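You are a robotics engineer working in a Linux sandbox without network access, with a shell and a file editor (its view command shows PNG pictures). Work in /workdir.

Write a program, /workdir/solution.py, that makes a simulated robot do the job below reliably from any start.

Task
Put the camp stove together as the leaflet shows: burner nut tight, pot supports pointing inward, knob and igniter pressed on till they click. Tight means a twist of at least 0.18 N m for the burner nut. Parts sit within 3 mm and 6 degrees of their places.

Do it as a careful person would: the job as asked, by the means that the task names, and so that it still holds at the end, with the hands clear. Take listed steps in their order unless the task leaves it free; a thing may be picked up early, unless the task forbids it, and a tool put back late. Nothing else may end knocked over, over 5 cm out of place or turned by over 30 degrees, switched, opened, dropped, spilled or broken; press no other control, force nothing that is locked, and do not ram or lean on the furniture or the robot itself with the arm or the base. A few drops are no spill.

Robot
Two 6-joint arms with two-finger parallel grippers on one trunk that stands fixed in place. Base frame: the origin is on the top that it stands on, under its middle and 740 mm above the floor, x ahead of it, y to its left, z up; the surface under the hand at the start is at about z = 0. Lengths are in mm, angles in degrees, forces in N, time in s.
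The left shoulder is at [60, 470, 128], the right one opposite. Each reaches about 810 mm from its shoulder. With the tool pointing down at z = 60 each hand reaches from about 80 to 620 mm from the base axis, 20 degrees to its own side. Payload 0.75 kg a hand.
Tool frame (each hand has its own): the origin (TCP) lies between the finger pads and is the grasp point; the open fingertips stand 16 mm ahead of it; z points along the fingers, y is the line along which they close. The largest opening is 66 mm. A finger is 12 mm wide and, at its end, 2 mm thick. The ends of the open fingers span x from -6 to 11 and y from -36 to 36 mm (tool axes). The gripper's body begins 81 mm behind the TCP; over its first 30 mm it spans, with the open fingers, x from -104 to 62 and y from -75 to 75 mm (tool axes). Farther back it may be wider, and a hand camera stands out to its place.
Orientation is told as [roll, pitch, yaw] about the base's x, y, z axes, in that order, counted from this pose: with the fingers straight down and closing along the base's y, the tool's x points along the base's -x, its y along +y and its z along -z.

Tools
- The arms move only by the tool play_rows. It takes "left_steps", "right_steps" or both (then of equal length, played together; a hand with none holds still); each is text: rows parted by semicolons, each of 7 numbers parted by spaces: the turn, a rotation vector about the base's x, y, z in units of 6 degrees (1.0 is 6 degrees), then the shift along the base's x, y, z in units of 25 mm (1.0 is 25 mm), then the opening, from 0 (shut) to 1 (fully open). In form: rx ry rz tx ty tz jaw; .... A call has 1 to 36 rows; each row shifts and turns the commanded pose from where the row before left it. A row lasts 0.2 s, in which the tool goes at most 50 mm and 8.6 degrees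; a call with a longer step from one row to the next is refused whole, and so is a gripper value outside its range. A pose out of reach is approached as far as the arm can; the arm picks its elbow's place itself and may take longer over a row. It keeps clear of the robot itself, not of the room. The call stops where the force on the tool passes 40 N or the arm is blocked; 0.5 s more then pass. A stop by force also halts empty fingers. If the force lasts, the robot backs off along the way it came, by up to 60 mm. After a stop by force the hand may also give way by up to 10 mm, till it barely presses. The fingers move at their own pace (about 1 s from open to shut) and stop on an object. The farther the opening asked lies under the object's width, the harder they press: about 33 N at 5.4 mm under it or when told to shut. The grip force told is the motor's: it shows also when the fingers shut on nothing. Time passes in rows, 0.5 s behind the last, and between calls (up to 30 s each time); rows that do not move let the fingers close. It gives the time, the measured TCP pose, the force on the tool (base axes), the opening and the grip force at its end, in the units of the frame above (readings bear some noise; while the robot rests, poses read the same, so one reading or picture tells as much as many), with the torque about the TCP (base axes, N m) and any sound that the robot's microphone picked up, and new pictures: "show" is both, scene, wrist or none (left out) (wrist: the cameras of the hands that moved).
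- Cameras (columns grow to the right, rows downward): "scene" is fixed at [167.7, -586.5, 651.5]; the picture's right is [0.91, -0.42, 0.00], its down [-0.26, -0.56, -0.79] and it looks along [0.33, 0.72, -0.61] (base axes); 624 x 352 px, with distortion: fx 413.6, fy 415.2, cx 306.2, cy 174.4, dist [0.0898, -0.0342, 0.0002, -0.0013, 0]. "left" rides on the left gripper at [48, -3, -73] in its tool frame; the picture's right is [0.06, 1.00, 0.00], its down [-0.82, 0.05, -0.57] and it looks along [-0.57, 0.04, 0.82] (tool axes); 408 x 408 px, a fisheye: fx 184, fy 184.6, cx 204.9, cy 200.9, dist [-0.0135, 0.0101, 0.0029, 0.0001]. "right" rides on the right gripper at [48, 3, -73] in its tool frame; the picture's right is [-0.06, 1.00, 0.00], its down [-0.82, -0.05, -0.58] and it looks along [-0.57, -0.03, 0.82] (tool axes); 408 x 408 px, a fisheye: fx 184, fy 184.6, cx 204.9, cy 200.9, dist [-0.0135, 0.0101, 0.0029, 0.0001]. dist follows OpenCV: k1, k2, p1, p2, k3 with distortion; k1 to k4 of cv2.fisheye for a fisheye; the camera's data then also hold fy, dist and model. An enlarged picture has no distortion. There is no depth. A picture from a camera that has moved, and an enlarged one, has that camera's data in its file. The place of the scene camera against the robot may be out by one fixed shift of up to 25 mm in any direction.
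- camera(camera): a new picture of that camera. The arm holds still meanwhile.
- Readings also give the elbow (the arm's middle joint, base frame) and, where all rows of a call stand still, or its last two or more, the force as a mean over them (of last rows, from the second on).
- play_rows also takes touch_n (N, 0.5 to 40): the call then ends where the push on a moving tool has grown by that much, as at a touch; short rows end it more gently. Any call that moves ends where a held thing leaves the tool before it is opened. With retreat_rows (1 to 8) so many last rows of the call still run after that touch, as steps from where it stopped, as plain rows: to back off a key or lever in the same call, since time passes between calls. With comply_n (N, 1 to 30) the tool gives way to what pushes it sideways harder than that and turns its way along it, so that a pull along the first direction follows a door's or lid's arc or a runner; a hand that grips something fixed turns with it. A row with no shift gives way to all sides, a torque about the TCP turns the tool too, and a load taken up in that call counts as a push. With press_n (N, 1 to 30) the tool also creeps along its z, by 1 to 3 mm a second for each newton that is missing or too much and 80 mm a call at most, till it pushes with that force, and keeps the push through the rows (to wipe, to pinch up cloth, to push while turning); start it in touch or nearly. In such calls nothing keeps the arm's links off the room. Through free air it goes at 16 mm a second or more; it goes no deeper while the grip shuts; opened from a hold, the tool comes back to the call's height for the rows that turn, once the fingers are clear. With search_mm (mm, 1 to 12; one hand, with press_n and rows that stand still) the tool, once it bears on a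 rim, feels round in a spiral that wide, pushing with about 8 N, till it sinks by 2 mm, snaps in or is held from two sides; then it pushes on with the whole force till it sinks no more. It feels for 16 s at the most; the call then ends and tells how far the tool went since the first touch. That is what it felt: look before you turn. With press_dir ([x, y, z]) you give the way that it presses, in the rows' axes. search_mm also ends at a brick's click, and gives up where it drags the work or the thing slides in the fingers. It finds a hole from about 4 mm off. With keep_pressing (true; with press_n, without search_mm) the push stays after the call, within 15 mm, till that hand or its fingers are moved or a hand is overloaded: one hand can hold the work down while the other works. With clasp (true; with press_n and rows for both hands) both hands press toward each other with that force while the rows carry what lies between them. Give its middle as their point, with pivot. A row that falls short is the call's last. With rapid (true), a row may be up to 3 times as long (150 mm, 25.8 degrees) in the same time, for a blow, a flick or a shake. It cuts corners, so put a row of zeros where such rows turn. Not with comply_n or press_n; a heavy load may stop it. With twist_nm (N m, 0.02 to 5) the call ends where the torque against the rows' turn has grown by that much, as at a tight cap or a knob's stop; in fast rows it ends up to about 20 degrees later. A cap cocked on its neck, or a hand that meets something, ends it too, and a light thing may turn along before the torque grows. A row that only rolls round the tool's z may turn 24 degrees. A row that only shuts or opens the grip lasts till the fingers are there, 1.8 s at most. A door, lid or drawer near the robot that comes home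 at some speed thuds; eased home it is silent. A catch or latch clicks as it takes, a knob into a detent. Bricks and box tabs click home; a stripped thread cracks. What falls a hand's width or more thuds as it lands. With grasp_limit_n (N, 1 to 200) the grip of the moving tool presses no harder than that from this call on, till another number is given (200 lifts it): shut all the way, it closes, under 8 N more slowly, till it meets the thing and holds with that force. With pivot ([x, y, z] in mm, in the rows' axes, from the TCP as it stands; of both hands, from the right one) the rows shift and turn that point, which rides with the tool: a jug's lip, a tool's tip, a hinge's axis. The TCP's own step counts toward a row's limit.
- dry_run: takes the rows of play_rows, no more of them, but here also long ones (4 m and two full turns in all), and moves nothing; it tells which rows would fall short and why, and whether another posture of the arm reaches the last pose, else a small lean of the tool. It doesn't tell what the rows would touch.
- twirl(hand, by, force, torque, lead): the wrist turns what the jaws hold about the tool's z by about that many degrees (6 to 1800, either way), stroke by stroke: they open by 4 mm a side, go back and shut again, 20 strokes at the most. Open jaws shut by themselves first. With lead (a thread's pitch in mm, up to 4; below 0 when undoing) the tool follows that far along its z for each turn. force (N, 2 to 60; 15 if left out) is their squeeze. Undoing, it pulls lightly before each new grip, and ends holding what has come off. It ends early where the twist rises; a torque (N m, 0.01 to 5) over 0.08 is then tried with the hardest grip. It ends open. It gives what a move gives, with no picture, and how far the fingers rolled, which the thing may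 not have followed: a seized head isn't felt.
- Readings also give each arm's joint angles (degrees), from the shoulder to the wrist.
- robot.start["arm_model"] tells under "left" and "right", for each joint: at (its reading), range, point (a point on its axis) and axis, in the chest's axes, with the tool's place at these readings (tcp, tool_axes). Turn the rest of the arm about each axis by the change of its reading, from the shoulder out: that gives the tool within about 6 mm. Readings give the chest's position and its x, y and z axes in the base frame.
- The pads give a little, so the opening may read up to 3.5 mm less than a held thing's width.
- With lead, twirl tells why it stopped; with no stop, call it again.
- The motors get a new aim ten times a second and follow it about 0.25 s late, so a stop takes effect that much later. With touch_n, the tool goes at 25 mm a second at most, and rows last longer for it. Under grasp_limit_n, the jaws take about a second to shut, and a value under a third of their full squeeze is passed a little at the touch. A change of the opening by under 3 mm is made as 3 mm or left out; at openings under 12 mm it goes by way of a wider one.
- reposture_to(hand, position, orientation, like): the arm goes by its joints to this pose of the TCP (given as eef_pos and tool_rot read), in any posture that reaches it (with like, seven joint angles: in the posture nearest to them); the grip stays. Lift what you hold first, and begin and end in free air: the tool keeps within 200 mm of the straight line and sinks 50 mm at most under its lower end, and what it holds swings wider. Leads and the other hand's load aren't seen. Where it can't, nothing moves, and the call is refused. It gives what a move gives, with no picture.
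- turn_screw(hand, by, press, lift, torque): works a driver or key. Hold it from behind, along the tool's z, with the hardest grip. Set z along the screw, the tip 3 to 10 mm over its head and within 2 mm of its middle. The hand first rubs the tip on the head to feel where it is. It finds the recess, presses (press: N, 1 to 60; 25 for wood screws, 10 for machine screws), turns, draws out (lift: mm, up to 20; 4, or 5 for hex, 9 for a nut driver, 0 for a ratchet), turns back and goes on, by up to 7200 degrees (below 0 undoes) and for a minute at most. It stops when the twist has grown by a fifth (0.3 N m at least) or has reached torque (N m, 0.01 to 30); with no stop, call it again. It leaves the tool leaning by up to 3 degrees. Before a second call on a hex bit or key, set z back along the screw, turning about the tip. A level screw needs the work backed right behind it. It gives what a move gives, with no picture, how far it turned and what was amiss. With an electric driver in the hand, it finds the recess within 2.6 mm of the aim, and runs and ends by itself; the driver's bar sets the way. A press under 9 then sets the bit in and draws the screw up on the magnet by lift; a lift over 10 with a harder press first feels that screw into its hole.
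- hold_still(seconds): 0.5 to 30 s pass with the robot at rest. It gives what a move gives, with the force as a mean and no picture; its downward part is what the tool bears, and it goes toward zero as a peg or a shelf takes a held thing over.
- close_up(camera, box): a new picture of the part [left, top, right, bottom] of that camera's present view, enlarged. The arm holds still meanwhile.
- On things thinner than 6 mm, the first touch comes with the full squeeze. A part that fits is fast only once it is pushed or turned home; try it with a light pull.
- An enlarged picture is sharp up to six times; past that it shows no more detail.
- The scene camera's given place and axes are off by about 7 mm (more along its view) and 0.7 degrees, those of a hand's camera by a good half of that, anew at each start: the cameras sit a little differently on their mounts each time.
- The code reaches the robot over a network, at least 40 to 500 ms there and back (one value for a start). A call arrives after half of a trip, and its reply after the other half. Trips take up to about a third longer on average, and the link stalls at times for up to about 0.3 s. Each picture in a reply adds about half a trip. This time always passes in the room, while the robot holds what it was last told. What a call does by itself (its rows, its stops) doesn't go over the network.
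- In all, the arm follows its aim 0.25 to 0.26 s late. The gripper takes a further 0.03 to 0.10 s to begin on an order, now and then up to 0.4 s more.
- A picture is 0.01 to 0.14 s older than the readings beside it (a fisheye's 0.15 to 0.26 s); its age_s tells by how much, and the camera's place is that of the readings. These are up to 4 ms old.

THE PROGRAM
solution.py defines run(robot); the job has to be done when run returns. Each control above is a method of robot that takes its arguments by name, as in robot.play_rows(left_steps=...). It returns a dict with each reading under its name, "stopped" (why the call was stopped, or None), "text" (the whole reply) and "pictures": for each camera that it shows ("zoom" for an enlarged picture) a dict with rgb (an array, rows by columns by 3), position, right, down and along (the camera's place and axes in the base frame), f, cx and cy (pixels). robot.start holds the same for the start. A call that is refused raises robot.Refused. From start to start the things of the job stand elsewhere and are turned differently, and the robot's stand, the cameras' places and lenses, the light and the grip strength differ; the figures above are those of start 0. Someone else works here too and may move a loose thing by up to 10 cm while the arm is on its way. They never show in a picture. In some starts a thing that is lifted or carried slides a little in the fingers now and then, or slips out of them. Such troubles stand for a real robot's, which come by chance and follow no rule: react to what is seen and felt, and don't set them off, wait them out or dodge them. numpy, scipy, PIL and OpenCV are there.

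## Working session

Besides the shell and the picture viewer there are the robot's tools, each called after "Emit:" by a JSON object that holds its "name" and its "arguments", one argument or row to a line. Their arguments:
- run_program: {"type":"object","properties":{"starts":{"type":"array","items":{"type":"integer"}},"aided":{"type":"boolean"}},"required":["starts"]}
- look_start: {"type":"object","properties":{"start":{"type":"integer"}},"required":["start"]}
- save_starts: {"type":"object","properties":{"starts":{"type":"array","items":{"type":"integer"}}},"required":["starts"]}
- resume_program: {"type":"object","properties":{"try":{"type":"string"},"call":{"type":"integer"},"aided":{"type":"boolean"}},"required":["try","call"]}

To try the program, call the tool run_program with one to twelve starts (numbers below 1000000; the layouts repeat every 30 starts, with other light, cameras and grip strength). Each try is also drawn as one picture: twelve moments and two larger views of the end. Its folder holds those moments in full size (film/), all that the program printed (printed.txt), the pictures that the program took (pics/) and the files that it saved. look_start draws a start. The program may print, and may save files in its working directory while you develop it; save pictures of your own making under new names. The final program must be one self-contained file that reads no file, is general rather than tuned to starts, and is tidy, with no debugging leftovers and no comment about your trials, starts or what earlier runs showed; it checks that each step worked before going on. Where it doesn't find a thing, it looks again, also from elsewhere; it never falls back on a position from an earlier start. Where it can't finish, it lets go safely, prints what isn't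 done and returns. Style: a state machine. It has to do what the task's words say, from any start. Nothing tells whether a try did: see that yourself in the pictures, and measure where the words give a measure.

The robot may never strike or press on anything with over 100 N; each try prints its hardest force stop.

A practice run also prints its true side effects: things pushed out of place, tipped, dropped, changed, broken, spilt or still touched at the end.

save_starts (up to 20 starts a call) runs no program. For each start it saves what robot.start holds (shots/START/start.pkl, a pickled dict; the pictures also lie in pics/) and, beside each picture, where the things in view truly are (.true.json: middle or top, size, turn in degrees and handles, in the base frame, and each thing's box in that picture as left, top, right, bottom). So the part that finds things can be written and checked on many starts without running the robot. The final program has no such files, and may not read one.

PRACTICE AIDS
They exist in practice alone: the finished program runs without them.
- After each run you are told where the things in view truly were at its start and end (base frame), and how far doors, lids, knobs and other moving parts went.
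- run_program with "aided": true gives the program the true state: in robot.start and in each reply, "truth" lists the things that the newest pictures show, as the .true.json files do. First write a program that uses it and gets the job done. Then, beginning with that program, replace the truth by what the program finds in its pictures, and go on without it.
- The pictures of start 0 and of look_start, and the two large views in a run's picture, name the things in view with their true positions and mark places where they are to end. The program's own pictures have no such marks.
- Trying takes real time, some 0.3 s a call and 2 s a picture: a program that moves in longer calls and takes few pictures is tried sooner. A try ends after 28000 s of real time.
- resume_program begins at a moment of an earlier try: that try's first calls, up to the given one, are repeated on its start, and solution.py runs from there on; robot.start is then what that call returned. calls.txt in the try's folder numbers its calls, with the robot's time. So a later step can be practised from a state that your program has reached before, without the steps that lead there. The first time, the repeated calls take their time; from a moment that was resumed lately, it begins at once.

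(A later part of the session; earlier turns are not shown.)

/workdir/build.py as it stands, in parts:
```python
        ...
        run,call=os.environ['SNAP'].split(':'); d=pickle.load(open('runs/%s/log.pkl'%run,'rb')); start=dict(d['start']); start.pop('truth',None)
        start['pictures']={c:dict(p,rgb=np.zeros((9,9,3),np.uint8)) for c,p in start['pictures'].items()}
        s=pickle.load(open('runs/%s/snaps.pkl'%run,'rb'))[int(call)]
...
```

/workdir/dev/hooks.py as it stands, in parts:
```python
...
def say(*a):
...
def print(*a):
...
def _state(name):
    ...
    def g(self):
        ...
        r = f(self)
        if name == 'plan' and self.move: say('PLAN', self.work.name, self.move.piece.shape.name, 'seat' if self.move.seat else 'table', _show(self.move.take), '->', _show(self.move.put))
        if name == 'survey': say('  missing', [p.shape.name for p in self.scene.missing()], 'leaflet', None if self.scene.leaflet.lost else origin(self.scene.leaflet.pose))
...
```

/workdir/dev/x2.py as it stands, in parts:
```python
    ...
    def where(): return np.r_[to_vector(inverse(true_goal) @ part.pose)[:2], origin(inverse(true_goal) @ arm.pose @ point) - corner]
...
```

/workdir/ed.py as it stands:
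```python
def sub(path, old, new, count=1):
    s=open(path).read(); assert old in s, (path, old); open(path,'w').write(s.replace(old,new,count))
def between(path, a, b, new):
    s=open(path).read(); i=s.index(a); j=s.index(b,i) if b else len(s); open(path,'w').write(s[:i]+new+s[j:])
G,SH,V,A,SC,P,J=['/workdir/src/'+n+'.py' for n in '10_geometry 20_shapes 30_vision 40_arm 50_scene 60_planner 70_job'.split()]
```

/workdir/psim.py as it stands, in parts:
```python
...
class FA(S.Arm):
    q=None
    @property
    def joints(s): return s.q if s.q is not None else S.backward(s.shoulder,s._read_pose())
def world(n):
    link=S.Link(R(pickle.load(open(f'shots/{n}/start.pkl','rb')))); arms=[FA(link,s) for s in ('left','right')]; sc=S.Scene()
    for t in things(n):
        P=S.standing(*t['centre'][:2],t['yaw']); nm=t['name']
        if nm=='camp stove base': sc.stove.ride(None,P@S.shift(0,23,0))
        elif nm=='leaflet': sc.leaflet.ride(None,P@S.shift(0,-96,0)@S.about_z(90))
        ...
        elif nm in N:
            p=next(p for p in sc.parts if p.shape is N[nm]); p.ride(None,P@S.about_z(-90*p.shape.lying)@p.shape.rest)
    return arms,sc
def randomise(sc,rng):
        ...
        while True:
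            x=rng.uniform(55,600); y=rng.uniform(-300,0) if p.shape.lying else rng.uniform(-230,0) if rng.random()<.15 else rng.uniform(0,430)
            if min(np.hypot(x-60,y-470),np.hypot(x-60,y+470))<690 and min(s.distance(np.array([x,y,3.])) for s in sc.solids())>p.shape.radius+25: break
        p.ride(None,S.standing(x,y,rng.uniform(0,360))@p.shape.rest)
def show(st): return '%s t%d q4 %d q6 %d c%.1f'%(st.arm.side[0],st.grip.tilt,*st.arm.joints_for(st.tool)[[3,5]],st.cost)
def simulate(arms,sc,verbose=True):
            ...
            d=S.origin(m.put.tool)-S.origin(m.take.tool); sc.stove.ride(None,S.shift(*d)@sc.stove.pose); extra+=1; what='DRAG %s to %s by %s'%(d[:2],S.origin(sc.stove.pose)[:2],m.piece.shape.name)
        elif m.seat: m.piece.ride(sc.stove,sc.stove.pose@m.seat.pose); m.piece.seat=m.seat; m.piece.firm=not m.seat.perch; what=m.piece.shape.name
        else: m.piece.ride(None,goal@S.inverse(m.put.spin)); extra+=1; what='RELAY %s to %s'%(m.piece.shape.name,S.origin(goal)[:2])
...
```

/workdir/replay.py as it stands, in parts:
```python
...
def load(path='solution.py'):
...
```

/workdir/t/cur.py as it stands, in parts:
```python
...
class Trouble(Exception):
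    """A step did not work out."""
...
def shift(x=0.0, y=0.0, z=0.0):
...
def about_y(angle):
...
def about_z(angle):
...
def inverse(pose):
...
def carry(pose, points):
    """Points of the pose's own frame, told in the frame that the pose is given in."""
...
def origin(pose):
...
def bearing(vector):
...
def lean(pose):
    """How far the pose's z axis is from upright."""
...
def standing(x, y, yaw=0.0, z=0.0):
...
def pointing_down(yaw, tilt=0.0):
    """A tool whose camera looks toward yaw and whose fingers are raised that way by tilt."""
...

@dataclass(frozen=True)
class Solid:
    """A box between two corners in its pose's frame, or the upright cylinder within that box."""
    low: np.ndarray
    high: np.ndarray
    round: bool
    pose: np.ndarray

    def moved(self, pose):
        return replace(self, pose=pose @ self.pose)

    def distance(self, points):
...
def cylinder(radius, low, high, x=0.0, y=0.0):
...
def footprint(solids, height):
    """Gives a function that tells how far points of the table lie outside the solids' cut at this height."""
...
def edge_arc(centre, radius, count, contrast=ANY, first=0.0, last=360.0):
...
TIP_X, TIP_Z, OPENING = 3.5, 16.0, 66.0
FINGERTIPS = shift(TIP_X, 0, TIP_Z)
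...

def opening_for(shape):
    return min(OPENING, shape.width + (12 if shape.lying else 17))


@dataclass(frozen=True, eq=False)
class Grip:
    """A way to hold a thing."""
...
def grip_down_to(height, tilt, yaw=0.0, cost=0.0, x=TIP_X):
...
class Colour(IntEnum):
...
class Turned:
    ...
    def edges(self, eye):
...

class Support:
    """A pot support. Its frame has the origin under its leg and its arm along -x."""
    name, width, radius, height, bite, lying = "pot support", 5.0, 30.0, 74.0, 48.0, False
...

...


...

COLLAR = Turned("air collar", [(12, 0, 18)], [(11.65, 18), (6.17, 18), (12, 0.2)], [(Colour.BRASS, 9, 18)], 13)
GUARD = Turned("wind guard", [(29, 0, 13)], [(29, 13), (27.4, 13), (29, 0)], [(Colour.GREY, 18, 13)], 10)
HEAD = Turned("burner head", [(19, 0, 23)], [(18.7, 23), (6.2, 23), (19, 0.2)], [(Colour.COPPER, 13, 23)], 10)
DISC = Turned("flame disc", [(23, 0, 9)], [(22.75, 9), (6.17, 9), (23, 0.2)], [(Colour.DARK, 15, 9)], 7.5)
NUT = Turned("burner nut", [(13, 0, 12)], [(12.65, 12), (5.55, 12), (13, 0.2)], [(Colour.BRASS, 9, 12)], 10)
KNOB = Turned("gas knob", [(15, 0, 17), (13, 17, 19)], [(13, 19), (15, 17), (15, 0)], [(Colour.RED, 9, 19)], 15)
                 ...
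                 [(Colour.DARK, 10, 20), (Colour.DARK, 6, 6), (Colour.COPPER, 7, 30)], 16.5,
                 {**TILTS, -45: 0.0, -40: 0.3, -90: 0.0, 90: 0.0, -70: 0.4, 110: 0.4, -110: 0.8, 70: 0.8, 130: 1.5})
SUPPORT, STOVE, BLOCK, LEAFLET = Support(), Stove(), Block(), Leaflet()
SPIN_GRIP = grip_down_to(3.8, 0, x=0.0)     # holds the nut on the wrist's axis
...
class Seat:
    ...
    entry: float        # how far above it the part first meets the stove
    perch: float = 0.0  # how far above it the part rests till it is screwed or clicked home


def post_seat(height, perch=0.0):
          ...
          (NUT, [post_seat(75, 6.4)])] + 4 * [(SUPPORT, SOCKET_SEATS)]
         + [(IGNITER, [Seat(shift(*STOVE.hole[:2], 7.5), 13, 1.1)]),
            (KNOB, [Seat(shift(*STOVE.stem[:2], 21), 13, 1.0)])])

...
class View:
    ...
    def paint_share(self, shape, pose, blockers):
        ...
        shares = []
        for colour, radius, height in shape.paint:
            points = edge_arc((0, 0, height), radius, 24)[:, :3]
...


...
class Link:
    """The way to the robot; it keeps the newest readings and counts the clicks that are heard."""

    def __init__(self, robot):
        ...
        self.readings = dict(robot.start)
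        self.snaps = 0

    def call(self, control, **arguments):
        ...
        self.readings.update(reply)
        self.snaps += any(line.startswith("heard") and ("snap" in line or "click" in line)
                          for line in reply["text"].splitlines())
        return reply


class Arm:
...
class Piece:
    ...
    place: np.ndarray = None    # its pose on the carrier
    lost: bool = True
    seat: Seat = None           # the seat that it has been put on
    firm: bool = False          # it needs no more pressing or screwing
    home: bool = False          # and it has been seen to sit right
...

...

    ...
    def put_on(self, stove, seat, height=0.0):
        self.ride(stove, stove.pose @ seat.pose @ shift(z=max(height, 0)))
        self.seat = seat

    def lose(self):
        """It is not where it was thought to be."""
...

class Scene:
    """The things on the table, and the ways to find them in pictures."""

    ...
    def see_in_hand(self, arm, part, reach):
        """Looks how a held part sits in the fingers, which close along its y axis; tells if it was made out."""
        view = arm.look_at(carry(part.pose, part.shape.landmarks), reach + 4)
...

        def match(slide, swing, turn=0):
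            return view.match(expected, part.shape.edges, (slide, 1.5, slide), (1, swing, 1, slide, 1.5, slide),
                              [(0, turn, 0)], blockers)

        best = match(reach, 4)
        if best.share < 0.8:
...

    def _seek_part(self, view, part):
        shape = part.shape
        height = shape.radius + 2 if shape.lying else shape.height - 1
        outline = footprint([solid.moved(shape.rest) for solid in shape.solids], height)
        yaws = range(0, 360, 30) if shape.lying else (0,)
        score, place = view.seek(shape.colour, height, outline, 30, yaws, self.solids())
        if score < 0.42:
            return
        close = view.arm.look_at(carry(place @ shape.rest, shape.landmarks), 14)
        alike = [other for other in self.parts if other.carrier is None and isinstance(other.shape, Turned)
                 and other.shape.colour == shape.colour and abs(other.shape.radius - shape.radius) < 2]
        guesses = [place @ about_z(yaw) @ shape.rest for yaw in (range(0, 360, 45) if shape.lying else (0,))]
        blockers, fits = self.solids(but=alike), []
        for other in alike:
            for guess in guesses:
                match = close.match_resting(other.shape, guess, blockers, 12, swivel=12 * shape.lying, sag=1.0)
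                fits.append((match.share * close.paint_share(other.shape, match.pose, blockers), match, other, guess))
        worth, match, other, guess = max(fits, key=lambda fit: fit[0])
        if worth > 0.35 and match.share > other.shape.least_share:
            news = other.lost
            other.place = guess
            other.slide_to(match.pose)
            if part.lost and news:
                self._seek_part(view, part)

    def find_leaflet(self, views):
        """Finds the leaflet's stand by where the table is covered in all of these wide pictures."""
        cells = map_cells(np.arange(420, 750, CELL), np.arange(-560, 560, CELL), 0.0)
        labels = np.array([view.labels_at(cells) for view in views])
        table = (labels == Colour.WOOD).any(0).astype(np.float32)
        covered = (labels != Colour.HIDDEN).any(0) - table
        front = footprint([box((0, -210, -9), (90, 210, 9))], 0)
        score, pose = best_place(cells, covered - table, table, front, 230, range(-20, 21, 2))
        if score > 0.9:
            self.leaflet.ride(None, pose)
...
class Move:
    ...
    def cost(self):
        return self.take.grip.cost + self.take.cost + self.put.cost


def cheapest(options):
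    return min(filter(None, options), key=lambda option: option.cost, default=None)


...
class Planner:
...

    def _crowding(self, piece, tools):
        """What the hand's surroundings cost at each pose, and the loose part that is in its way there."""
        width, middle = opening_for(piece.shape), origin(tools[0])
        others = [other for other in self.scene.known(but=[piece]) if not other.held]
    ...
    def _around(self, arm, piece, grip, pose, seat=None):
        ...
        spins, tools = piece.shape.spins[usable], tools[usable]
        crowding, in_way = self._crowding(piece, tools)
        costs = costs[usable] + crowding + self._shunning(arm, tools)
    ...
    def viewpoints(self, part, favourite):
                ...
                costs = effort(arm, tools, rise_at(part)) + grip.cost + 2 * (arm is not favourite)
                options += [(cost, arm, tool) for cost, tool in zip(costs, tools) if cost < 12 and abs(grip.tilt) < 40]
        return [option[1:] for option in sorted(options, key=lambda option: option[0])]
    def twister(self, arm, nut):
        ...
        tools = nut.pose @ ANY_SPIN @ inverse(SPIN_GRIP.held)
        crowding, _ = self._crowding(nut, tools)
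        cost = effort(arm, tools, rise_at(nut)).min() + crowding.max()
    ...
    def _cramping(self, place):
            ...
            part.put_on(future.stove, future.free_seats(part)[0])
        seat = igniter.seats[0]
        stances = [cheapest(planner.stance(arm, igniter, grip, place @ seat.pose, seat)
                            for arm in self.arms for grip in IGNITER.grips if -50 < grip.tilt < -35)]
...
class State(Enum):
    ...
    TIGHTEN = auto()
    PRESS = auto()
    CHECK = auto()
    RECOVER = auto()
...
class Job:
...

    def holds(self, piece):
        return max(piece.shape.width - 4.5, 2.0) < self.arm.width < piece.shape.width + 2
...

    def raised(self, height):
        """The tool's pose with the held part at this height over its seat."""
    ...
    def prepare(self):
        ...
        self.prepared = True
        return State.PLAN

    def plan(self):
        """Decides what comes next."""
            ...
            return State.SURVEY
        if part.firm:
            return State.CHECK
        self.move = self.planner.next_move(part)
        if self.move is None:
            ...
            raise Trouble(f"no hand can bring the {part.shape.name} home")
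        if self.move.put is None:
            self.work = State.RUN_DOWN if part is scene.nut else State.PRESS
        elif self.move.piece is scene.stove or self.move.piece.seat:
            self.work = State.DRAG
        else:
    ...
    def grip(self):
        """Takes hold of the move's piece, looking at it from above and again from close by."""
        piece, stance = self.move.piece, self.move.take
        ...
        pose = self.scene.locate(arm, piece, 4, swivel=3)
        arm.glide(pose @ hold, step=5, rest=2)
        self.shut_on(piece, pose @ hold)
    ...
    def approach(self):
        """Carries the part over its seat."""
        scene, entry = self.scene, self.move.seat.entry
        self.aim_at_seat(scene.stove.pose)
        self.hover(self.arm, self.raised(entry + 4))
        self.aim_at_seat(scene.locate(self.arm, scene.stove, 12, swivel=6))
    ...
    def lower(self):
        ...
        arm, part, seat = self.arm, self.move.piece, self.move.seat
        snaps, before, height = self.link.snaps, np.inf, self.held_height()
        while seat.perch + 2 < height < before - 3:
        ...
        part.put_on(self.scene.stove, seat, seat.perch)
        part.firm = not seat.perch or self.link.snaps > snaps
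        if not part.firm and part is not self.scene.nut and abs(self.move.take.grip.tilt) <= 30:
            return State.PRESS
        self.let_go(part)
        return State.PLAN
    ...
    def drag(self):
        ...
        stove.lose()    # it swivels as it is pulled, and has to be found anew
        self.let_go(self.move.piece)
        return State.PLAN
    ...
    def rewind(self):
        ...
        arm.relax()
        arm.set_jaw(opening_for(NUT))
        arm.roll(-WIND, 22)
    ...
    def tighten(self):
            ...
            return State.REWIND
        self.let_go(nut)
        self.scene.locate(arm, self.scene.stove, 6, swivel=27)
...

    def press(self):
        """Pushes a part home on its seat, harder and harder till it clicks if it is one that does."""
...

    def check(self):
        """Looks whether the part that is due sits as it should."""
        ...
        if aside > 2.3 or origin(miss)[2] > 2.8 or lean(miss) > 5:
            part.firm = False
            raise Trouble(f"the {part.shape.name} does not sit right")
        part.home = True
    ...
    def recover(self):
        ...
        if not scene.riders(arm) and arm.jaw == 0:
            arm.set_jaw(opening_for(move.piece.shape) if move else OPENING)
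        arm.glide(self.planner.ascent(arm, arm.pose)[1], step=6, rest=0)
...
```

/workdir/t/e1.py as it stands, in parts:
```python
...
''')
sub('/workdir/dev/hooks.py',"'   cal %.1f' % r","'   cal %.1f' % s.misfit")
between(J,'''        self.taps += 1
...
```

View /workdir/t/m.png

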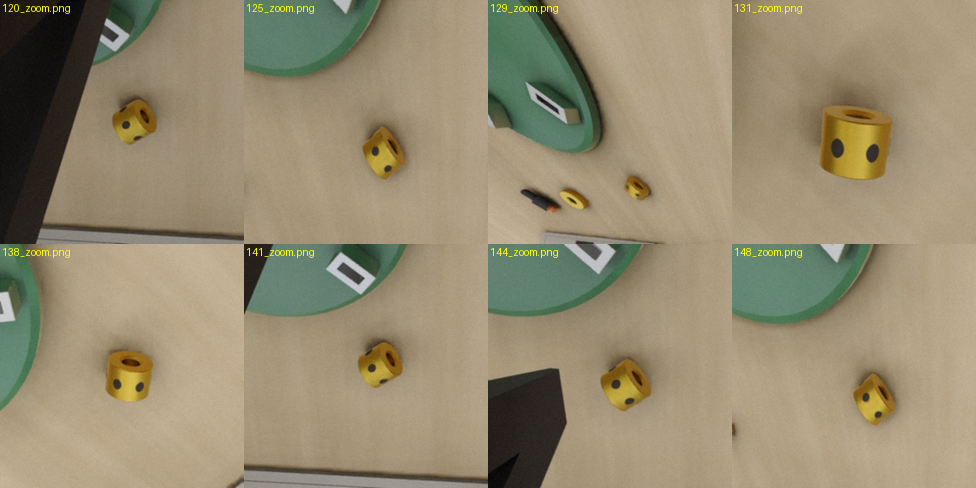

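```bash
cd /workdir && for f in runs/02[3-8]*/say.txt; do echo -n "$(echo $f | cut -d/ -f2): "; grep -A1 "heard: snap" $f | grep press | awk '{printf "%s/", $4; for(i=1;i<=NF;i++) if($i=="tw") printf "%s ", $(i-1)}' | tr -d ']'; echo; done | paste - - - | column -t -s$'\t'; grep -n "lying\|\.rest\b\|shape.grips\|IGNITER.grips" src/*.py | cut -c1-170; cat dev/snapshot.py; cat dev/x4.py
```

```text
src/20_shapes.py:138:    return min(OPENING, shape.width + (12 if shape.lying else 17))
src/20_shapes.py:190:        self.lying = self.height > self.width
src/20_shapes.py:191:        self.rest = shift(z=self.radius) @ about_y(90) @ shift(z=-self.height / 2) if self.lying else np.eye(4)
src/20_shapes.py:208:    name, width, radius, height, bite, lying = "pot support", 5.0, 30.0, 74.0, 48.0, False
src/20_shapes.py:233:    name, width, bite, lying = "stove base", 9.0, 25.0, False
src/50_scene.py:119:        upright_round = isinstance(piece.shape, Turned) and not piece.shape.lying
src/50_scene.py:207:        height = shape.radius + 2 if shape.lying else shape.height - 1
src/50_scene.py:208:        outline = footprint([solid.moved(shape.rest) for solid in shape.solids], height)
src/50_scene.py:209:        yaws = range(0, 360, 30) if shape.lying else (0,)
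src/50_scene.py:213:        close = view.arm.look_at(carry(place @ shape.rest, shape.landmarks), 14)
src/50_scene.py:216:        guesses = [place @ about_z(yaw) @ shape.rest for yaw in (range(0, 360, 45) if shape.lying else (0,))]
src/50_scene.py:220:                match = close.match_resting(other.shape, guess, blockers, 12, swivel=12 * shape.lying, sag=1.0)
src/60_planner.py:117:        stances = [self.stance(arm, piece, grip, pose, seat) for arm in self.arms for grip in piece.shape.grips
src/60_planner.py:125:            for grip in part.shape.grips:
src/60_planner.py:195:            for yaw in range(0, 360, 30) if part.shape.lying else (0,):
src/60_planner.py:196:                pose = standing(*cell[:2], yaw) @ part.shape.rest
src/60_planner.py:214:                for arm in self.arms for grip in part.shape.grips if abs(grip.tilt) <= 45}
src/60_planner.py:223:            steep = [grip for grip in part.shape.grips if 0 <= grip.tilt <= 20]
src/60_planner.py:240:                            for arm in self.arms for grip in IGNITER.grips if -50 < grip.tilt < -35)]
src/60_planner.py:287:        takes = [take for arm in self.arms for grip in handle.shape.grips


# ---- snapshots of what the job knows, for resumed runs
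def _pieces(j): s = j.scene; return [s.stove, s.block, s.leaflet] + s.parts
def take_snapshot(j):
    things = _pieces(j) + j.arms
    return dict(arms=[{k: np.array(getattr(a, k)) for k in ('told_mount', 'fingers_mount', 'mount', 'offsets', 'aim', 'jaw', 'wood')} for a in j.arms],
                job={k: getattr(j, k) for k in ('prepared', 'calibrated', 'inspected')}, arm=j.arms.index(j.arm),
                pieces=[dict(carrier=None if p.carrier is None else things.index(p.carrier), place=p.place, lost=p.lost, firm=p.firm, home=p.home,
                             seat=None if p.seat is None else list(p.seats).index(p.seat)) for p in _pieces(j)])
def put_snapshot(j, s):
    things = _pieces(j) + j.arms
    for a, d in zip(j.arms, s['arms']):
        for k, v in d.items(): setattr(a, k, float(v) if k == 'jaw' else v)
    for k, v in s['job'].items(): setattr(j, k, v)
    j.arm = j.arms[s['arm']]
    for p, d in zip(_pieces(j), s['pieces']):
        p.carrier = None if d['carrier'] is None else things[d['carrier']]
        p.place, p.lost, p.firm, p.home = d['place'], d['lost'], d['firm'], d['home']
        p.seat = None if d['seat'] is None else p.seats[d['seat']]


def STOP(job):
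    return job.scene.parts[2].homebash: column: command not found
```

```bash
cd /workdir && grep -B1 -A1 TROUBLE t/ps_r.txt | cut -c1-120; python3 - <<'EOF'
import numpy as np, psim
from psim import S
for seed in (119,120,136,155):
    arms,sc=psim.world(0); psim.randomise(sc,np.random.default_rng(seed))
    print(seed,[(p.shape.name[:6],S.origin(p.pose)[:2].round().tolist(),round(S.bearing(p.pose[:3,2 if p is sc.igniter else 0]))) for p in (sc.stove,sc.block,sc.leaflet,sc.nut,sc.igniter)])
EOF
```

```text
TROUBLE no move burner nut
seed 100 [430.5  27. ] (99, np.float64(1.1), 9)
--
seed 118 [427.7  42.9] (2, np.float64(2.5), 33)
TROUBLE no move burner nut
seed 119 [466.9  65. ] (99, np.float64(1.1), 11)
   DRAG [-26.2 -99.8] to [190.   5.] by stove base l t0 q4 0 q6 -46 c0.4 -> l t0 q4 0 q6 -53 c0.0 = 2.4
TROUBLE no move igniter
seed 120 [216.2 104.8] (99, np.float64(2.4), 112)
--
   DRAG [-112.8  -46.1] to [310. -40.] by stove base l t20 q4 -5 q6 16 c0.3 -> l t20 q4 0 q6 1 c0.0 = 2.7
TROUBLE no move igniter
seed 136 [422.8   6.1] (99, np.float64(2.7), 64)
--
   DRAG [ -23.4 -102.6] to [250. -10.] by stove base l t0 q4 0 q6 -50 c0.3 -> l t0 q4 0 q6 -58 c0.0 = 2.4
TROUBLE no move igniter
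seed 155 [273.4  92.6] (99, np.float64(2.4), 122)
119 [('stove ', [467.0, 65.0], -65), ('wooden', [229.0, -184.0], -116), ('leafle', [590.0, -145.0], 1), ('burner', [346.0, 254.0], 123), ('ignite', [118.0, -77.0], 29)]
120 [('stove ', [216.0, 105.0], 50), ('wooden', [236.0, -259.0], -104), ('leafle', [658.0, 32.0], 2), ('burner', [123.0, 189.0], 102), ('ignite', [585.0, -98.0], -69)]
136 [('stove ', [423.0, 6.0], 55), ('wooden', [226.0, -240.0], -82), ('leafle', [603.0, 65.0], -4), ('burner', [488.0, 114.0], -24), ('ignite', [90.0, 16.0], -98)]
155 [('stove ', [273.0, 93.0], 130), ('wooden', [364.0, -296.0], -74), ('leafle', [518.0, 110.0], -2), ('burner', [381.0, -9.0], -175), ('ignite', [587.0, -138.0], -72)]
```

```bash
cd /workdir && for f in runs/02[3-8]*/say.txt; do echo -n "$(echo $f | cut -d/ -f2 | cut -d_ -f2): "; grep -A1 "heard: snap" $f | grep " press " | sed 's/\[/ /g; s/\]/ /g' | awk '{printf "%s/", $4; for(i=1;i<=NF;i++) if($i=="tw") printf "%s ", $(i-1)}'; echo -n "| "; done; echo; sed -n 150,200p src/20_shapes.py
```

```text
start38: 14/21.2 19/24. | start39: 14/21.2 14/19. | start40: 19/24.3 14/17.8 | start41: 14/17.8 28/25.4 | start42: 24/17.5 24/22.5 | start43: 14/18.4 14/15.4 | start30: 19/23.6 14/18.7 | start32: 14/19. 14/18.5 | start34: 14/20.6 14/19.3 | start36: 8/12.6 19/23.6 | start37: 14/17. 14/15.4 | start44: 14/21.2 14/21.2 | start61: 3/13.8 14/21.4 | start65: | start72: 24/1.1 24/21.7 | start73: 3/11. 8/14.3 | start42: 19/18.8 19/21.3 | start60: 3/11.1 14/19. | start65: 14/20.3 14/19.7 | start71: 14/18.9 14/19. | start74: 14/22.3 14/18.8 | start100: 14/20.8 14/20.7 | start103: 8/9.5 19/22.6 | start90: 14/16.3 14/20.7 | start91: 14/22.2 8/15.1 | start92: 14/21.9 14/21.5 | start93: 19/21.9 19/19.7 | start94: | start95: 14/19.4 8/11.4 | start96: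 19/19.9 14/24.1 | start97: 19/27.8 24/21.7 | start98: 14/17. 14/16.5 | start99: | 
    """The grip whose fingertips reach down to this height, with the thing's z axis at the tool's x."""
    inset = 5.0
    height += inset * (abs(np.cos(np.radians(tilt))) + abs(np.sin(np.radians(tilt))))
    return Grip(inverse(shift(z=height) @ pointing_down(yaw, tilt) @ shift(-x, 0, inset - TIP_Z)), tilt, cost)


# --------------------------------------------------------------- the things

class Colour(IntEnum):
    WOOD = 0
    DARK = 1
    GREY = 2
    BRASS = 3
    COPPER = 4
    RED = 5
    GREEN = 6
    HIDDEN = 7


ANY_SPIN = np.array([about_z(angle) for angle in range(0, 360, 10)])
TILTS = {0: 0.0, 10: 0.15, 20: 0.4, 30: 0.9, 40: 1.8, -15: 0.8}     # and what each costs


class Turned:
    """A round part. Its frame has the origin at the middle of its foot and z along its axis."""
    spins = ANY_SPIN    # the turns about its axis at which a grip may be made
    least_share = 0.5   # of its edges must be found for it to count as seen

    def __init__(self, name, cylinders, circles, paint, bite, tilts=TILTS):
        """Takes its cylinders (radius, from z, to z), the circles that show as edges (radius, z), the
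        colours that show on circles (colour, radius, z), and how far below its top the fingertips reach."""
        self.name, self.cylinders, self.circles, self.paint, self.bite = name, cylinders, circles, paint, bite
        self.solids = [cylinder(*sizes) for sizes in cylinders]
        self.radius = max(radius for radius, _, _ in cylinders)
        self.height = max(high for _, _, high in cylinders)
        self.width = 2 * self.radius
        self.colour = paint[0][0]
        self.grips = [grip_down_to(self.height - bite, tilt, cost=cost) for tilt, cost in tilts.items()]
        self.landmarks = np.vstack([edge_arc((0, 0, z), self.radius, 8)[:, :3] for z in (0, self.height)])
        # How it rests on the table: a slim part on its side, another on its foot.
        self.lying = self.height > self.width
        self.rest = shift(z=self.radius) @ about_y(90) @ shift(z=-self.height / 2) if self.lying else np.eye(4)

    def edges(self, eye):
        """The edges that are seen from the eye, in the thing's frame."""
        edges = [edge_arc((0, 0, z), radius, int(14 + 2 * radius)) for radius, z in self.circles]
        for radius, low, high in self.cylinders:
            spread = np.degrees(np.arccos(min(1.0, radius / max(length(eye[:2]), 1e-6))))
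            if spread > 30:
                for side in (1, -1):
                    x, y, _ = carry(about_z(bearing(eye) + side * spread), (radius, 0, 0))
```

```bash
cd /workdir && cp -r src src_ctx10a && cat > t/e8.py <<'EOF'
from ed import *
# ---- shapes
between(SH,'def opening_for(shape):','@dataclass(frozen=True, eq=False)\nclass Grip','''def span(shape, held):
    """How wide a thing is between the pads, given its pose in the tool frame."""
    return shape.height if abs(held[1, 2]) > 0.7 else shape.width


def opening_for(shape, grip):
    return min(OPENING, span(shape, grip.held) + (12 if shape.slim else 17))


''')
sub(SH,'''    return Grip(inverse(shift(z=height) @ pointing_down(yaw, tilt) @ shift(-x, 0, inset - TIP_Z)), tilt, cost)
''','''    return Grip(inverse(shift(z=height) @ pointing_down(yaw, tilt) @ shift(-x, 0, inset - TIP_Z)), tilt, cost)


def grip_by_ends(middle, depth, roll, cost):
    """The grip that closes along a thing's axis, its fingertips reaching past the axis by depth."""
    return Grip(inverse(shift(z=middle) @ about_y(90) @ about_z(roll) @ shift(-TIP_X, 0, depth - TIP_Z)), 90, cost)


def poking(height, tilt):
    """The tool's pose in a thing's frame when the shut fingertips bear on its top, flat or with a corner."""
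    return shift(z=height) @ pointing_down(0, tilt) @ shift(-TIP_X - 4 * np.sign(tilt), 0, -TIP_Z)
''')
between(SH,'TILTS = {0: 0.0','    def edges(self, eye):\n        """The edges that are seen','''# The tilts of the grips and what each costs: for an upright part, and for one that lies on its side.
TILTS = {0: 0.0, 10: 0.15, 20: 0.4, 30: 0.9, 40: 1.8, -15: 0.8}
SIDE_TILTS = {-45: 0.0, -40: 0.3, -90: 0.0, 90: 0.0, -70: 0.4, 110: 0.4, -110: 0.8, 70: 0.8, 130: 1.5}


class Turned:
    """A round part. Its frame has the origin at the middle of its foot and z along its axis."""
    spins = ANY_SPIN    # the turns about its axis at which a grip may be made
    least_share = 0.5   # of its edges must be found for it to count as seen

    def __init__(self, name, cylinders, circles, paint, bite):
        """Takes its cylinders (radius, from z, to z), the circles that show as edges (radius, z), the
        colours that show on circles (colour, radius, z), and how far below its top the fingertips reach."""
        self.name, self.cylinders, self.circles, self.paint, self.bite = name, cylinders, circles, paint, bite
        self.solids = [cylinder(*sizes) for sizes in cylinders]
        self.radius = max(radius for radius, _, _ in cylinders)
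        self.height = max(high for _, _, high in cylinders)
        self.width = 2 * self.radius
        self.colour = paint[0][0]
        self.landmarks = np.vstack([edge_arc((0, 0, z), self.radius, 8)[:, :3] for z in (0, self.height)])
        # A slim part always lies on its side, a flat one never, and the others may after a fall.
        self.slim, self.flat = self.height > self.width, self.height < self.width / 3
        self.side_paint = paint if self.slim else [(self.colour, self.radius, self.height / 5)]
        self.grips, self.side_grips = ([grip_down_to(self.height - bite, tilt, cost=cost)
                                        for tilt, cost in tilts.items()] for tilts in (TILTS, SIDE_TILTS))
        self.side_grips += [grip_by_ends(self.height / 2, self.radius - 5, roll, 4.0) for roll in (90, -90)]

    def rests(self, lying, step=30):
        """Its poses on the table over the origin: upright, or on its side at each step of yaw."""
        on_side = shift(z=self.radius) @ about_y(90) @ shift(z=-self.height / 2)
        return [about_z(yaw) @ on_side for yaw in range(0, 360, step)] if lying else [np.eye(4)]

''')
sub(SH,'name, width, radius, height, bite, lying = "pot support", 5.0, 30.0, 74.0, 48.0, False\n    rest, spins, least_share = np.eye(4), np.eye(4)[None], 0.5',
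 'name, width, radius, height, bite, slim = "pot support", 5.0, 30.0, 74.0, 48.0, False\n    spins, least_share = np.eye(4)[None], 0.5')
sub(SH,'name, width, bite, lying = "stove base"','name, width, bite, slim = "stove base"')
between(SH,'COLLAR = Turned(','GUARD = Turned','''COLLAR = Turned("air collar", [(12, 0, 18)], [(11.65, 18), (6.17, 18), (12, 0.2), (6.17, 0)],
                [(Colour.BRASS, 9, 18)], 13)
''')
sub(SH,'''[(18.7, 23), (6.2, 23), (19, 0.2)], [(Colour.COPPER, 13, 23)], 10)''','''[(18.7, 23), (6.2, 23), (19, 0.2), (6.2, 0)],
              [(Colour.COPPER, 13, 23)], 10)''')
sub(SH,'''[(12.65, 12), (5.55, 12), (13, 0.2)], [(Colour.BRASS, 9, 12)], 10)''','''[(12.65, 12), (5.55, 12), (13, 0.2), (5.55, 0)],
             [(Colour.BRASS, 9, 12)], 10)''')
sub(SH,''' 16.5,
                 {**TILTS, -45: 0.0, -40: 0.3, -90: 0.0, 90: 0.0, -70: 0.4, 110: 0.4, -110: 0.8, 70: 0.8, 130: 1.5})''',' 16.5)')
sub(SH,'''screwed or clicked home
''','''screwed or clicked home
    clicks: bool = False
''')
sub(SH,'7.5), 13, 1.1)','7.5), 13, 1.1, clicks=True)')
sub(SH,'21), 13, 1.0)','21), 13, 1.0, clicks=True)')
# ---- vision
sub(V,'for colour, radius, height in shape.paint:','for colour, radius, height in shape.side_paint if lean(pose) > 45 else shape.paint:')
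# ---- link
sub(A,'it keeps the newest readings and counts the clicks that are heard.','it keeps the newest readings and notes when a click is heard.')
sub(A,'self.snaps = 0','self.clicked = False')
sub(A,'''        self.snaps += any(line.startswith("heard") and ("snap" in line or "click" in line)
                          for line in reply["text"].splitlines())''','''        self.clicked |= any(line.startswith("heard") and ("snap" in line or "click" in line)
                            for line in reply["text"].splitlines())''')
# ---- scene
sub(SC,'''    lost: bool = True
''','''    lost: bool = True
    lying: bool = False         # it was found on its side, and is not on its seat yet
''')
sub(SC,'''    @property
    def held(self):
''','''    @property
    def grips(self):
        return self.shape.side_grips if self.lying else self.shape.grips

    @property
    def held(self):
''')
sub(SC,'''        self.seat = seat

''','''        self.seat, self.lying = seat, False

''')
sub(SC,'and not piece.shape.lying','and not piece.lying')
sub(SC,'"""Looks how a held part sits in the fingers, which close along its y axis; tells if it was made out."""','"""Looks how a held part has slid between the pads or swung about them; tells if it was made out."""')
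between(SC,'\n        def match(slide, swing, turn=0):','        best = match(reach, 4)','''        closing = np.abs(part.place[1, :3]) > 0.7

        def match(slide, swing, turn=0):
            slides, swings = np.where(closing, 1.5, slide), np.where(closing, swing, 1)
            return view.match(expected, part.shape.edges, slides, np.r_[swings, slides], [turn * closing], blockers)

''')
between(SC,'    def _seek_part(self, view, part):','    def find_leaflet','''    def _seek_part(self, view, part):
        shape = part.shape
        rest = shape.rests(shape.slim)[0]
        height = shape.radius + 2 if shape.slim else shape.height - 1
        outline = footprint([solid.moved(rest) for solid in shape.solids], height)
        score, place = view.seek(shape.colour, height, outline, 30, range(0, 360, 30) if shape.slim else (0,),
                                 self.solids())
        if score < 0.42:
            return
        close = view.arm.look_at(carry(place @ rest, shape.landmarks), 14)
        alike = [other for other in self.parts if other.carrier is None and isinstance(other.shape, Turned)
                 and other.shape.colour == shape.colour and abs(other.shape.radius - shape.radius) < 2]
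        best = self._identify(close, place, alike, shape.slim)
        if best.match.share < 0.72 and not (shape.slim or shape.flat):
            fallen = self._identify(close, place, alike, True)
            best = fallen if fallen.match.share > max(best.match.share + 0.05, 0.62) else best
        if best.worth > 0.35 and best.match.share > shape.least_share:
            news = best.part.lost
            best.part.place, best.part.lying = best.guess, lean(best.guess) > 45
            best.part.slide_to(best.match.pose)
            if part.lost and news:
                self._seek_part(view, part)

    def _identify(self, view, place, parts, lying):
        """Which of these parts shows best at a place of the table, all standing or all lying."""
        blockers, finds = self.solids(but=parts), []
        for part in parts:
            for rest in part.shape.rests(lying, 45):
                match = view.match_resting(part.shape, place @ rest, blockers, 12, swivel=12 * lying, sag=1.0)
                worth = match.share * view.paint_share(part.shape, match.pose, blockers)
                finds.append(Find(part, place @ rest, match, worth))
        return max(finds, key=lambda find: find.worth)

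''')
sub(SC,'''class Scene:
''','''@dataclass
class Find:
    """A part as it may rest in a picture."""
    part: Piece
    guess: np.ndarray   # the level pose from which it was matched
    match: Match
    worth: float        # the share of its edges times the share of its paint


class Scene:
''')
# ---- planner
sub(P,'def _crowding(self, piece, tools):','def _crowding(self, piece, grip, tools):')
sub(P,'opening_for(piece.shape), origin','opening_for(piece.shape, grip), origin')
sub(P,'self._crowding(piece, tools)','self._crowding(piece, grip, tools)')
sub(P,'self._crowding(nut, tools)','self._crowding(nut, SPIN_GRIP, tools)')
sub(P,'for grip in piece.shape.grips\n','for grip in piece.grips\n')
sub(P,'            for grip in part.shape.grips:\n','            for grip in part.grips:\n')
sub(P,'if cost < 12 and abs(grip.tilt) < 40]','if cost < 12 and grip.tilt < 40]')
sub(P,'''            for yaw in range(0, 360, 30) if part.shape.lying else (0,):
                pose = standing(*cell[:2], yaw) @ part.shape.rest
''','''            for rest in part.shape.rests(part.lying):
                pose = shift(*cell[:2]) @ rest
''')
sub(P,'for arm in self.arms for grip in part.shape.grips if abs(grip.tilt) <= 45}','for arm in self.arms for grip in part.grips if abs(grip.tilt) <= 45}')
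sub(P,'for grip in IGNITER.grips if -50','for grip in IGNITER.side_grips if -50')
sub(P,'for grip in handle.shape.grips','for grip in handle.grips')
# ---- job
sub(J,'    PRESS = auto()\n','    CLICK = auto()\n    PRESS = auto()\n')
between(J,'    def holds(self, piece):','    def raised(self','''    def close_in(self):
        """Brings the open fingers just over the move's piece, looking from above and from close by; gives its pose."""
        piece, stance = self.move.piece, self.move.take
        stance.arm.jaw = OPENING
        self.hover(stance.arm, stance.tool)
        pose = self.scene.locate(self.arm, piece, 14, swivel=8)
        self.arm.jaw = self.move.opening
        self.travel(self.arm, shift(z=piece.shape.bite + 9) @ pose @ stance.spin @ inverse(stance.grip.held))
        return self.scene.locate(self.arm, piece, 4, swivel=3)

    def holds(self, piece):
        width = span(piece.shape, inverse(self.arm.pose) @ piece.pose)
        return max(width - 4.5, 2.0) < self.arm.width < width + 2

    def let_go(self):
        self.arm.relax()
        self.arm.set_jaw(self.move.opening)
        self.hover(self.arm, self.arm.pose)

''')
sub(P,'''        return self.take.grip.cost + self.take.cost + self.put.cost
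''','''        return self.take.grip.cost + self.take.cost + self.put.cost

    @property
    def opening(self):
        return opening_for(self.piece.shape, self.take.grip)
''')
sub(J,'''        if part.firm:
            return State.CHECK
''','''        if part.seat and part.seat.clicks:
            part.firm = self.link.clicked
        if part.firm:
            return State.CHECK
''')
sub(J,'''        if self.move.put is None:
            self.work = State.RUN_DOWN''','''        if self.move.put is None:
            if part.seat.clicks:
                return State.CLICK
            self.work = State.RUN_DOWN''')
between(J,'        """Takes hold of the move\'s piece, looking','        arm.glide(pose @ hold, step=5','''        """Takes hold of the move's piece."""
        piece, stance = self.move.piece, self.move.take
        arm, hold = stance.arm, stance.spin @ inverse(stance.grip.held)
        pose = self.close_in()
''')
sub(J,'''        scene, entry = self.scene, self.move.seat.entry
''','''        scene, entry = self.scene, self.move.seat.entry
        self.link.clicked = False
''')
sub(J,'snaps, before, height = self.link.snaps, np.inf, self.held_height()','before, height = np.inf, self.held_height()')
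between(J,'        part.firm = not seat.perch or self.link.snaps > snaps','        return State.PLAN\n\n    def set_down','''        part.firm = not seat.perch
        self.let_go()
''')
sub(J,'self.let_go(part)','self.let_go()',9); sub(J,'self.let_go(self.move.piece)','self.let_go()'); sub(J,'self.let_go(nut)','self.let_go()')
sub(J,'arm.set_jaw(opening_for(NUT))','arm.set_jaw(self.move.opening)')
sub(J,'arm.set_jaw(opening_for(move.piece.shape) if move else OPENING)','arm.set_jaw(move.opening if move else OPENING)')
between(J,'    def press(self):','    def check(self):','''    def click(self):
        """Pushes a part home with the shut fingertips, harder and harder till it clicks."""
        part, stance = self.move.piece, self.move.take
        arm = stance.arm
        top = self.close_in() @ stance.spin @ poking(part.shape.height, stance.grip.tilt)
        arm.set_jaw(0)
        arm.settle(shift(z=4) @ top, across=0.8, height=2.0)
        arm.glide(shift(z=-1) @ top, step=2.5, rest=2, touching=True)
        for force in (6, 12, 17, 22, 26, 30):
            sunk = origin(arm.pose)[2] - origin(top)[2]
            if self.link.clicked or sunk < -6 or arm.press(shift(z=sunk - 1) @ top, FINGERTIPS, force)["stopped"]:
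                break
        arm.relax()
        self.hover(arm, arm.pose)
        if not self.link.clicked:
            raise Trouble(f"the {part.shape.name} did not click")
        return State.PLAN

    def press(self):
        """Eases down a part that sits too high on its seat."""
        for force in (6, 10):
            self.arm.press(shift(z=-1) @ self.arm.pose, FINGERTIPS, force)
        self.move.piece.firm = True
        self.let_go()
        return State.PLAN

''')
sub('dev/snapshot.py','lost=p.lost, firm','lost=p.lost, lying=p.lying, firm')
sub('dev/snapshot.py',"        p.seat = None if d['seat']","        p.lying = d.get('lying', p.shape is IGNITER and d['seat'] is None)\n        p.seat = None if d['seat']")
sub('dev/hooks.py',"say('PLAN', self.work.name,","say('PLAN', 'CLICK' if r is State.CLICK else self.work.name,")
sub('psim.py',"p.ride(None,P@S.about_z(-90*p.shape.lying)@p.shape.rest)","p.lying=p.shape.slim; p.ride(None,P@S.about_z(-90*p.lying)@p.shape.rests(p.lying)[0])")
sub('psim.py',"if p.shape.lying else","if p.shape.slim else")
sub('psim.py',"@p.shape.rest)","@p.shape.rests(p.lying)[0])")
sub('psim.py',"m.piece.seat=m.seat;","m.piece.seat=m.seat; m.piece.lying=False;")
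EOF
python3 - < t/e8.py && grep -n "snaps\|\.rest\b\|shape.lying" src/*.py; awk 'length>120{print FILENAME": "FNR}' src/*.py; grep -n "relay(" src/*.py; grep -E "PLAN" runs/028_start94/say.txt | tail -17 | head -5 | cut -c1-100; grep -E "PLAN" runs/028_start90/say.txt | tail -5 | cut -c1-100; python3 - <<'EOF'
import pickle
for r in ('028_start94','028_start90','028_start99'): print(r, sorted(pickle.load(open(f'/workdir/runs/{r}/snaps.pkl','rb'))))
EOF
```

```text
src/60_planner.py:189:    def relay(self, part, keep_clear=(), limit=np.inf):
src/60_planner.py:307:        return self.relay(met[0], swept) if met else move
src/60_planner.py:328:            return self.relay(part)     # it sits askew in the fingers, and is best taken anew
src/60_planner.py:339:                move = self.relay(part, limit=move.cost - DETOUR - 1 if move else np.inf if held else HOPELESS) or move
src/60_planner.py:347:        return self.relay(stance.in_way, [cylinder(110, 0, 50, *origin(stance.tool)[:2])])
src/70_job.py:466:                self.move = self.planner.relay(part)
[445 746s] PLAN LIFT pot support seat right t-15 [ 354. -139.   48.] q[105.  10.  45. 141.] c0.3 -> 
[484 816s] PLAN LIFT igniter table right t-90 [319. -59.  21.] q[ 81.  -1.  64. -25.] c0.0 -> right 
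[500 875s] PLAN LIFT igniter seat right t-45 [376. -11.  20.] q[  75.   50.   61. -105.] c0.7 -> rig
[525 916s] PLAN PRESS igniter seat left t0 [219. -43.  41.] q[ 61.   2.  76. -13.] c0.0 -> -
[544 956s] PLAN PRESS igniter seat right t0 [216. -37.  41.] q[ 88.  -1.  63. -57.] c0.0 -> -
[510 975s] PLAN LIFT igniter table right t90 [ 306. -152.   21.] q[115.   4.  42.  87.] c2.4 -> righ
[529 1039s] PLAN LIFT igniter seat left t-45 [ 184. -209.   20.] q[ 56.  32.  30. -49.] c0.4 -> left
[558 1097s] PLAN PRESS igniter seat left t0 [278.  85.  41.] q[94. -1. 60. 17.] c0.0 -> -
[577 1129s] PLAN LIFT gas knob seat left t0 [475. 352.  20.] q[98. -1. 55.  1.] c0.0 -> left t0 [221
[609 1189s] PLAN PRESS gas knob seat left t0 [220.  85.  42.] q[101.  -1.  57.  10.] c0.0 -> -
028_start94 [4, 7, 30, 74, 86, 91, 98, 101, 130, 133, 163, 166, 193, 196, 220, 223, 245, 347, 350, 374, 377, 410, 413, 442, 445, 480, 484, 500, 525, 544, 564, 583, 605, 623, 644, 664, 687, 707, 728, 748, 767, 791, 812]
028_start90 [4, 7, 30, 73, 111, 114, 127, 134, 163, 166, 198, 201, 232, 235, 261, 370, 373, 397, 400, 441, 444, 473, 476, 507, 510, 529, 558, 574, 577, 609, 622, 625, 628, 632, 635, 638, 642, 645]
028_start99 [4, 9, 32, 79, 92, 106, 111, 126, 131, 146, 151, 166, 171, 186, 191, 206, 212]
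```

```bash
cd /workdir && cat > t/e9.py <<'EOF'
from ed import *
between(SH,'    def rests(self, lying, step=30):','    def edges(self, eye):\n        """The edges that are seen','')
sub(SH,'''class Support:
''','''def rests(shape, lying, step=30):
    """A part's poses on the table over the origin: upright, or on its side at each step of yaw."""
    on_side = shift(z=shape.radius) @ about_y(90) @ shift(z=-shape.height / 2)
    return [about_z(yaw) @ on_side for yaw in range(0, 360, step)] if lying else [np.eye(4)]


class Support:
''')
sub(SC,'shape.rests(shape.slim)[0]','rests(shape, shape.slim)[0]')
sub(SC,'part.shape.rests(lying, 45)','rests(part.shape, lying, 45)')
sub(P,'part.shape.rests(part.lying)','rests(part.shape, part.lying)')
sub(P,'''        seat = igniter.seats[0]
''','''        seat, igniter.lying = igniter.seats[0], True
''')
sub(P,'for grip in IGNITER.side_grips if -50 < grip.tilt < -35)]','for grip in igniter.grips if abs(grip.tilt) <= 45)]')
sub(J,'part.firm = self.link.clicked','part.firm |= self.link.clicked')
sub(J,'''            part.firm = False
            raise Trouble(f"the {part.shape.name} does not sit right")''','''            part.firm = part.seat.clicks    # what has clicked can only be looked at again
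            raise Trouble(f"the {part.shape.name} does not sit right")''')
sub('psim.py','p.shape.rests(p.lying)[0]','S.rests(p.shape,p.lying)[0]',9)
sub('psim.py',"        p.ride(None,S.standing(x,y","        p.lying=p.shape.slim; p.ride(None,S.standing(x,y")
EOF
python3 - < t/e9.py; (nohup nice python3 psim.py 1 0 1 2 3 4 5 6 7 8 9 10 11 12 13 14 > t/ps_a.txt 2>&1 &); SNAP=028_start94:525 python3 build.py dev
```

```text
(no output)
```

Emit:
{"name": "resume_program", "arguments": {
  "try": "028_start94",
  "call": 525,
  "aided": true
}}

```text
start 94: the program ran to its end; ended at 916 s after 0 calls; force stops 0; side effects: none; picture: runs/029_start94/film.png
truly, at the start (base frame, mm): camp stove base middle [209.0, 118.0, 43.0], turned 28.0 degrees; brass air collar middle [329.0, 310.0, 9.0], turned 175.0 degrees; wind guard middle [450.0, 282.0, 7.0], turned -58.0 degrees; copper burner head middle [383.0, 76.0, 12.0], turned -50.0 degrees; flame disc middle [303.0, 385.0, 5.0], turned 165.0 degrees; pot support middle [359.0, -141.0, 43.0], turned 76.0 degrees; pot support middle [343.0, -207.0, 43.0], turned -104.0 degrees; pot support middle [423.0, -156.0, 43.0], turned 76.0 degrees; pot support middle [407.0, -222.0, 43.0], turned -104.0 degrees; burner nut middle [616.0, 339.0, 6.0], turned 18.0 degrees; red gas knob middle [445.0, 358.0, 10.0], turned -44.0 degrees; push igniter middle [324.0, -56.0, 10.0], turned -8.0 degrees; slotted wooden block middle [415.0, -189.0, 10.0], turned -104.0 degrees; leaflet middle [706.0, 52.0, 133.0], turned -97.0 degrees
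truly, at the end (base frame, mm): camp stove base middle [184.0, 38.0, 43.0], turned 47.0 degrees; brass air collar middle [168.0, 55.0, 31.0], turned 147.0 degrees; wind guard middle [168.0, 54.0, 46.0], turned -113.0 degrees; copper burner head middle [167.0, 54.0, 54.0], turned -84.0 degrees; flame disc middle [167.0, 54.0, 70.0], turned 98.0 degrees; pot support middle [165.0, 103.0, 61.0], turned 92.0 degrees; pot support middle [169.0, 5.0, 61.0], turned -88.0 degrees; pot support middle [217.0, 55.0, 61.0], turned 2.0 degrees; pot support middle [119.0, 52.0, 61.0], turned -178.0 degrees; burner nut middle [168.0, 54.0, 81.0], turned 31.0 degrees; red gas knob middle [445.0, 358.0, 10.0], turned -44.0 degrees; push igniter middle [223.0, -39.0, 25.0], turned -84.0 degrees; slotted wooden block middle [412.0, -192.0, 10.0], turned -103.0 degrees
[525] Traceback (most recent call last):
  File "solution.py", line 2271, in run
    try: _run(rec)
         ~~~~^^^^^
  File "solution.py", line 2264, in _resume
    job = DBG['job'] = Job(rec); put_snapshot(job, rec.snap); job.prepare = job.plan
                       ~~~^^^^^
  File "solution.py", line 1713, in __init__
    self.arms = [Arm(self.link, side) for side in ("left", "right")]
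                 ~~~^^^^^^^^^^^^^^^^^
  File "solution.py", line 793, in __init__
    self.balance(self.lens)
    ~~~~~~~~~~~~^^^^^^^^^^^
  File "solution.py", line 944, in balance
    wood = wood_colour(picture)
  File "solution.py", line 512, in wood_colour
    colours = cv2.blur(picture["rgb"].astype(np.float32), (3, 3))[y, x] + 1
              ~~~~~~~~~~~~~~~~~~~~~~~~~~~~~~~~~~~~~~~~~~~~~~~~~~~^^^^^^
IndexError: index 51 is out of bounds for axis 0 with size 9

cpu 0 s, 0 calls
```

```bash
cd /workdir && sed -i 's/np.zeros((9,9,3),np.uint8)/np.zeros((408,408,3),np.uint8)/' build.py && SNAP=028_start94:525 python3 build.py dev
```

```text
(no output)
```

Emit:
{"name": "resume_program", "arguments": {
  "try": "028_start94",
  "call": 525,
  "aided": true
}}

```text
start 94: the program ran to its end; ended at 1056 s after 81 calls; force stops 0; side effects: none; picture: runs/030_start94/film.png
truly, at the start (base frame, mm): camp stove base middle [209.0, 118.0, 43.0], turned 28.0 degrees; brass air collar middle [329.0, 310.0, 9.0], turned 175.0 degrees; wind guard middle [450.0, 282.0, 7.0], turned -58.0 degrees; copper burner head middle [383.0, 76.0, 12.0], turned -50.0 degrees; flame disc middle [303.0, 385.0, 5.0], turned 165.0 degrees; pot support middle [359.0, -141.0, 43.0], turned 76.0 degrees; pot support middle [343.0, -207.0, 43.0], turned -104.0 degrees; pot support middle [423.0, -156.0, 43.0], turned 76.0 degrees; pot support middle [407.0, -222.0, 43.0], turned -104.0 degrees; burner nut middle [616.0, 339.0, 6.0], turned 18.0 degrees; red gas knob middle [445.0, 358.0, 10.0], turned -44.0 degrees; push igniter middle [324.0, -56.0, 10.0], turned -8.0 degrees; slotted wooden block middle [415.0, -189.0, 10.0], turned -104.0 degrees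; leaflet middle [706.0, 52.0, 133.0], turned -97.0 degrees
truly, at the end (base frame, mm): camp stove base middle [184.0, 38.0, 43.0], turned 47.0 degrees; brass air collar middle [168.0, 55.0, 31.0], turned 147.0 degrees; wind guard middle [168.0, 54.0, 46.0], turned -113.0 degrees; copper burner head middle [167.0, 54.0, 54.0], turned -84.0 degrees; flame disc middle [167.0, 54.0, 70.0], turned 98.0 degrees; pot support middle [165.0, 103.0, 61.0], turned 92.0 degrees; pot support middle [169.0, 5.0, 61.0], turned -88.0 degrees; pot support middle [217.0, 55.0, 61.0], turned 2.0 degrees; pot support middle [119.0, 52.0, 61.0], turned -178.0 degrees; burner nut middle [168.0, 54.0, 81.0], turned 31.0 degrees; red gas knob middle [263.0, 3.0, 31.0], turned -58.0 degrees; push igniter middle [223.0, -39.0, 24.0], turned -84.0 degrees; slotted wooden block middle [412.0, -192.0, 10.0], turned -103.0 degrees
[606] The stove is put together.
cpu 16 s, 81 calls
```

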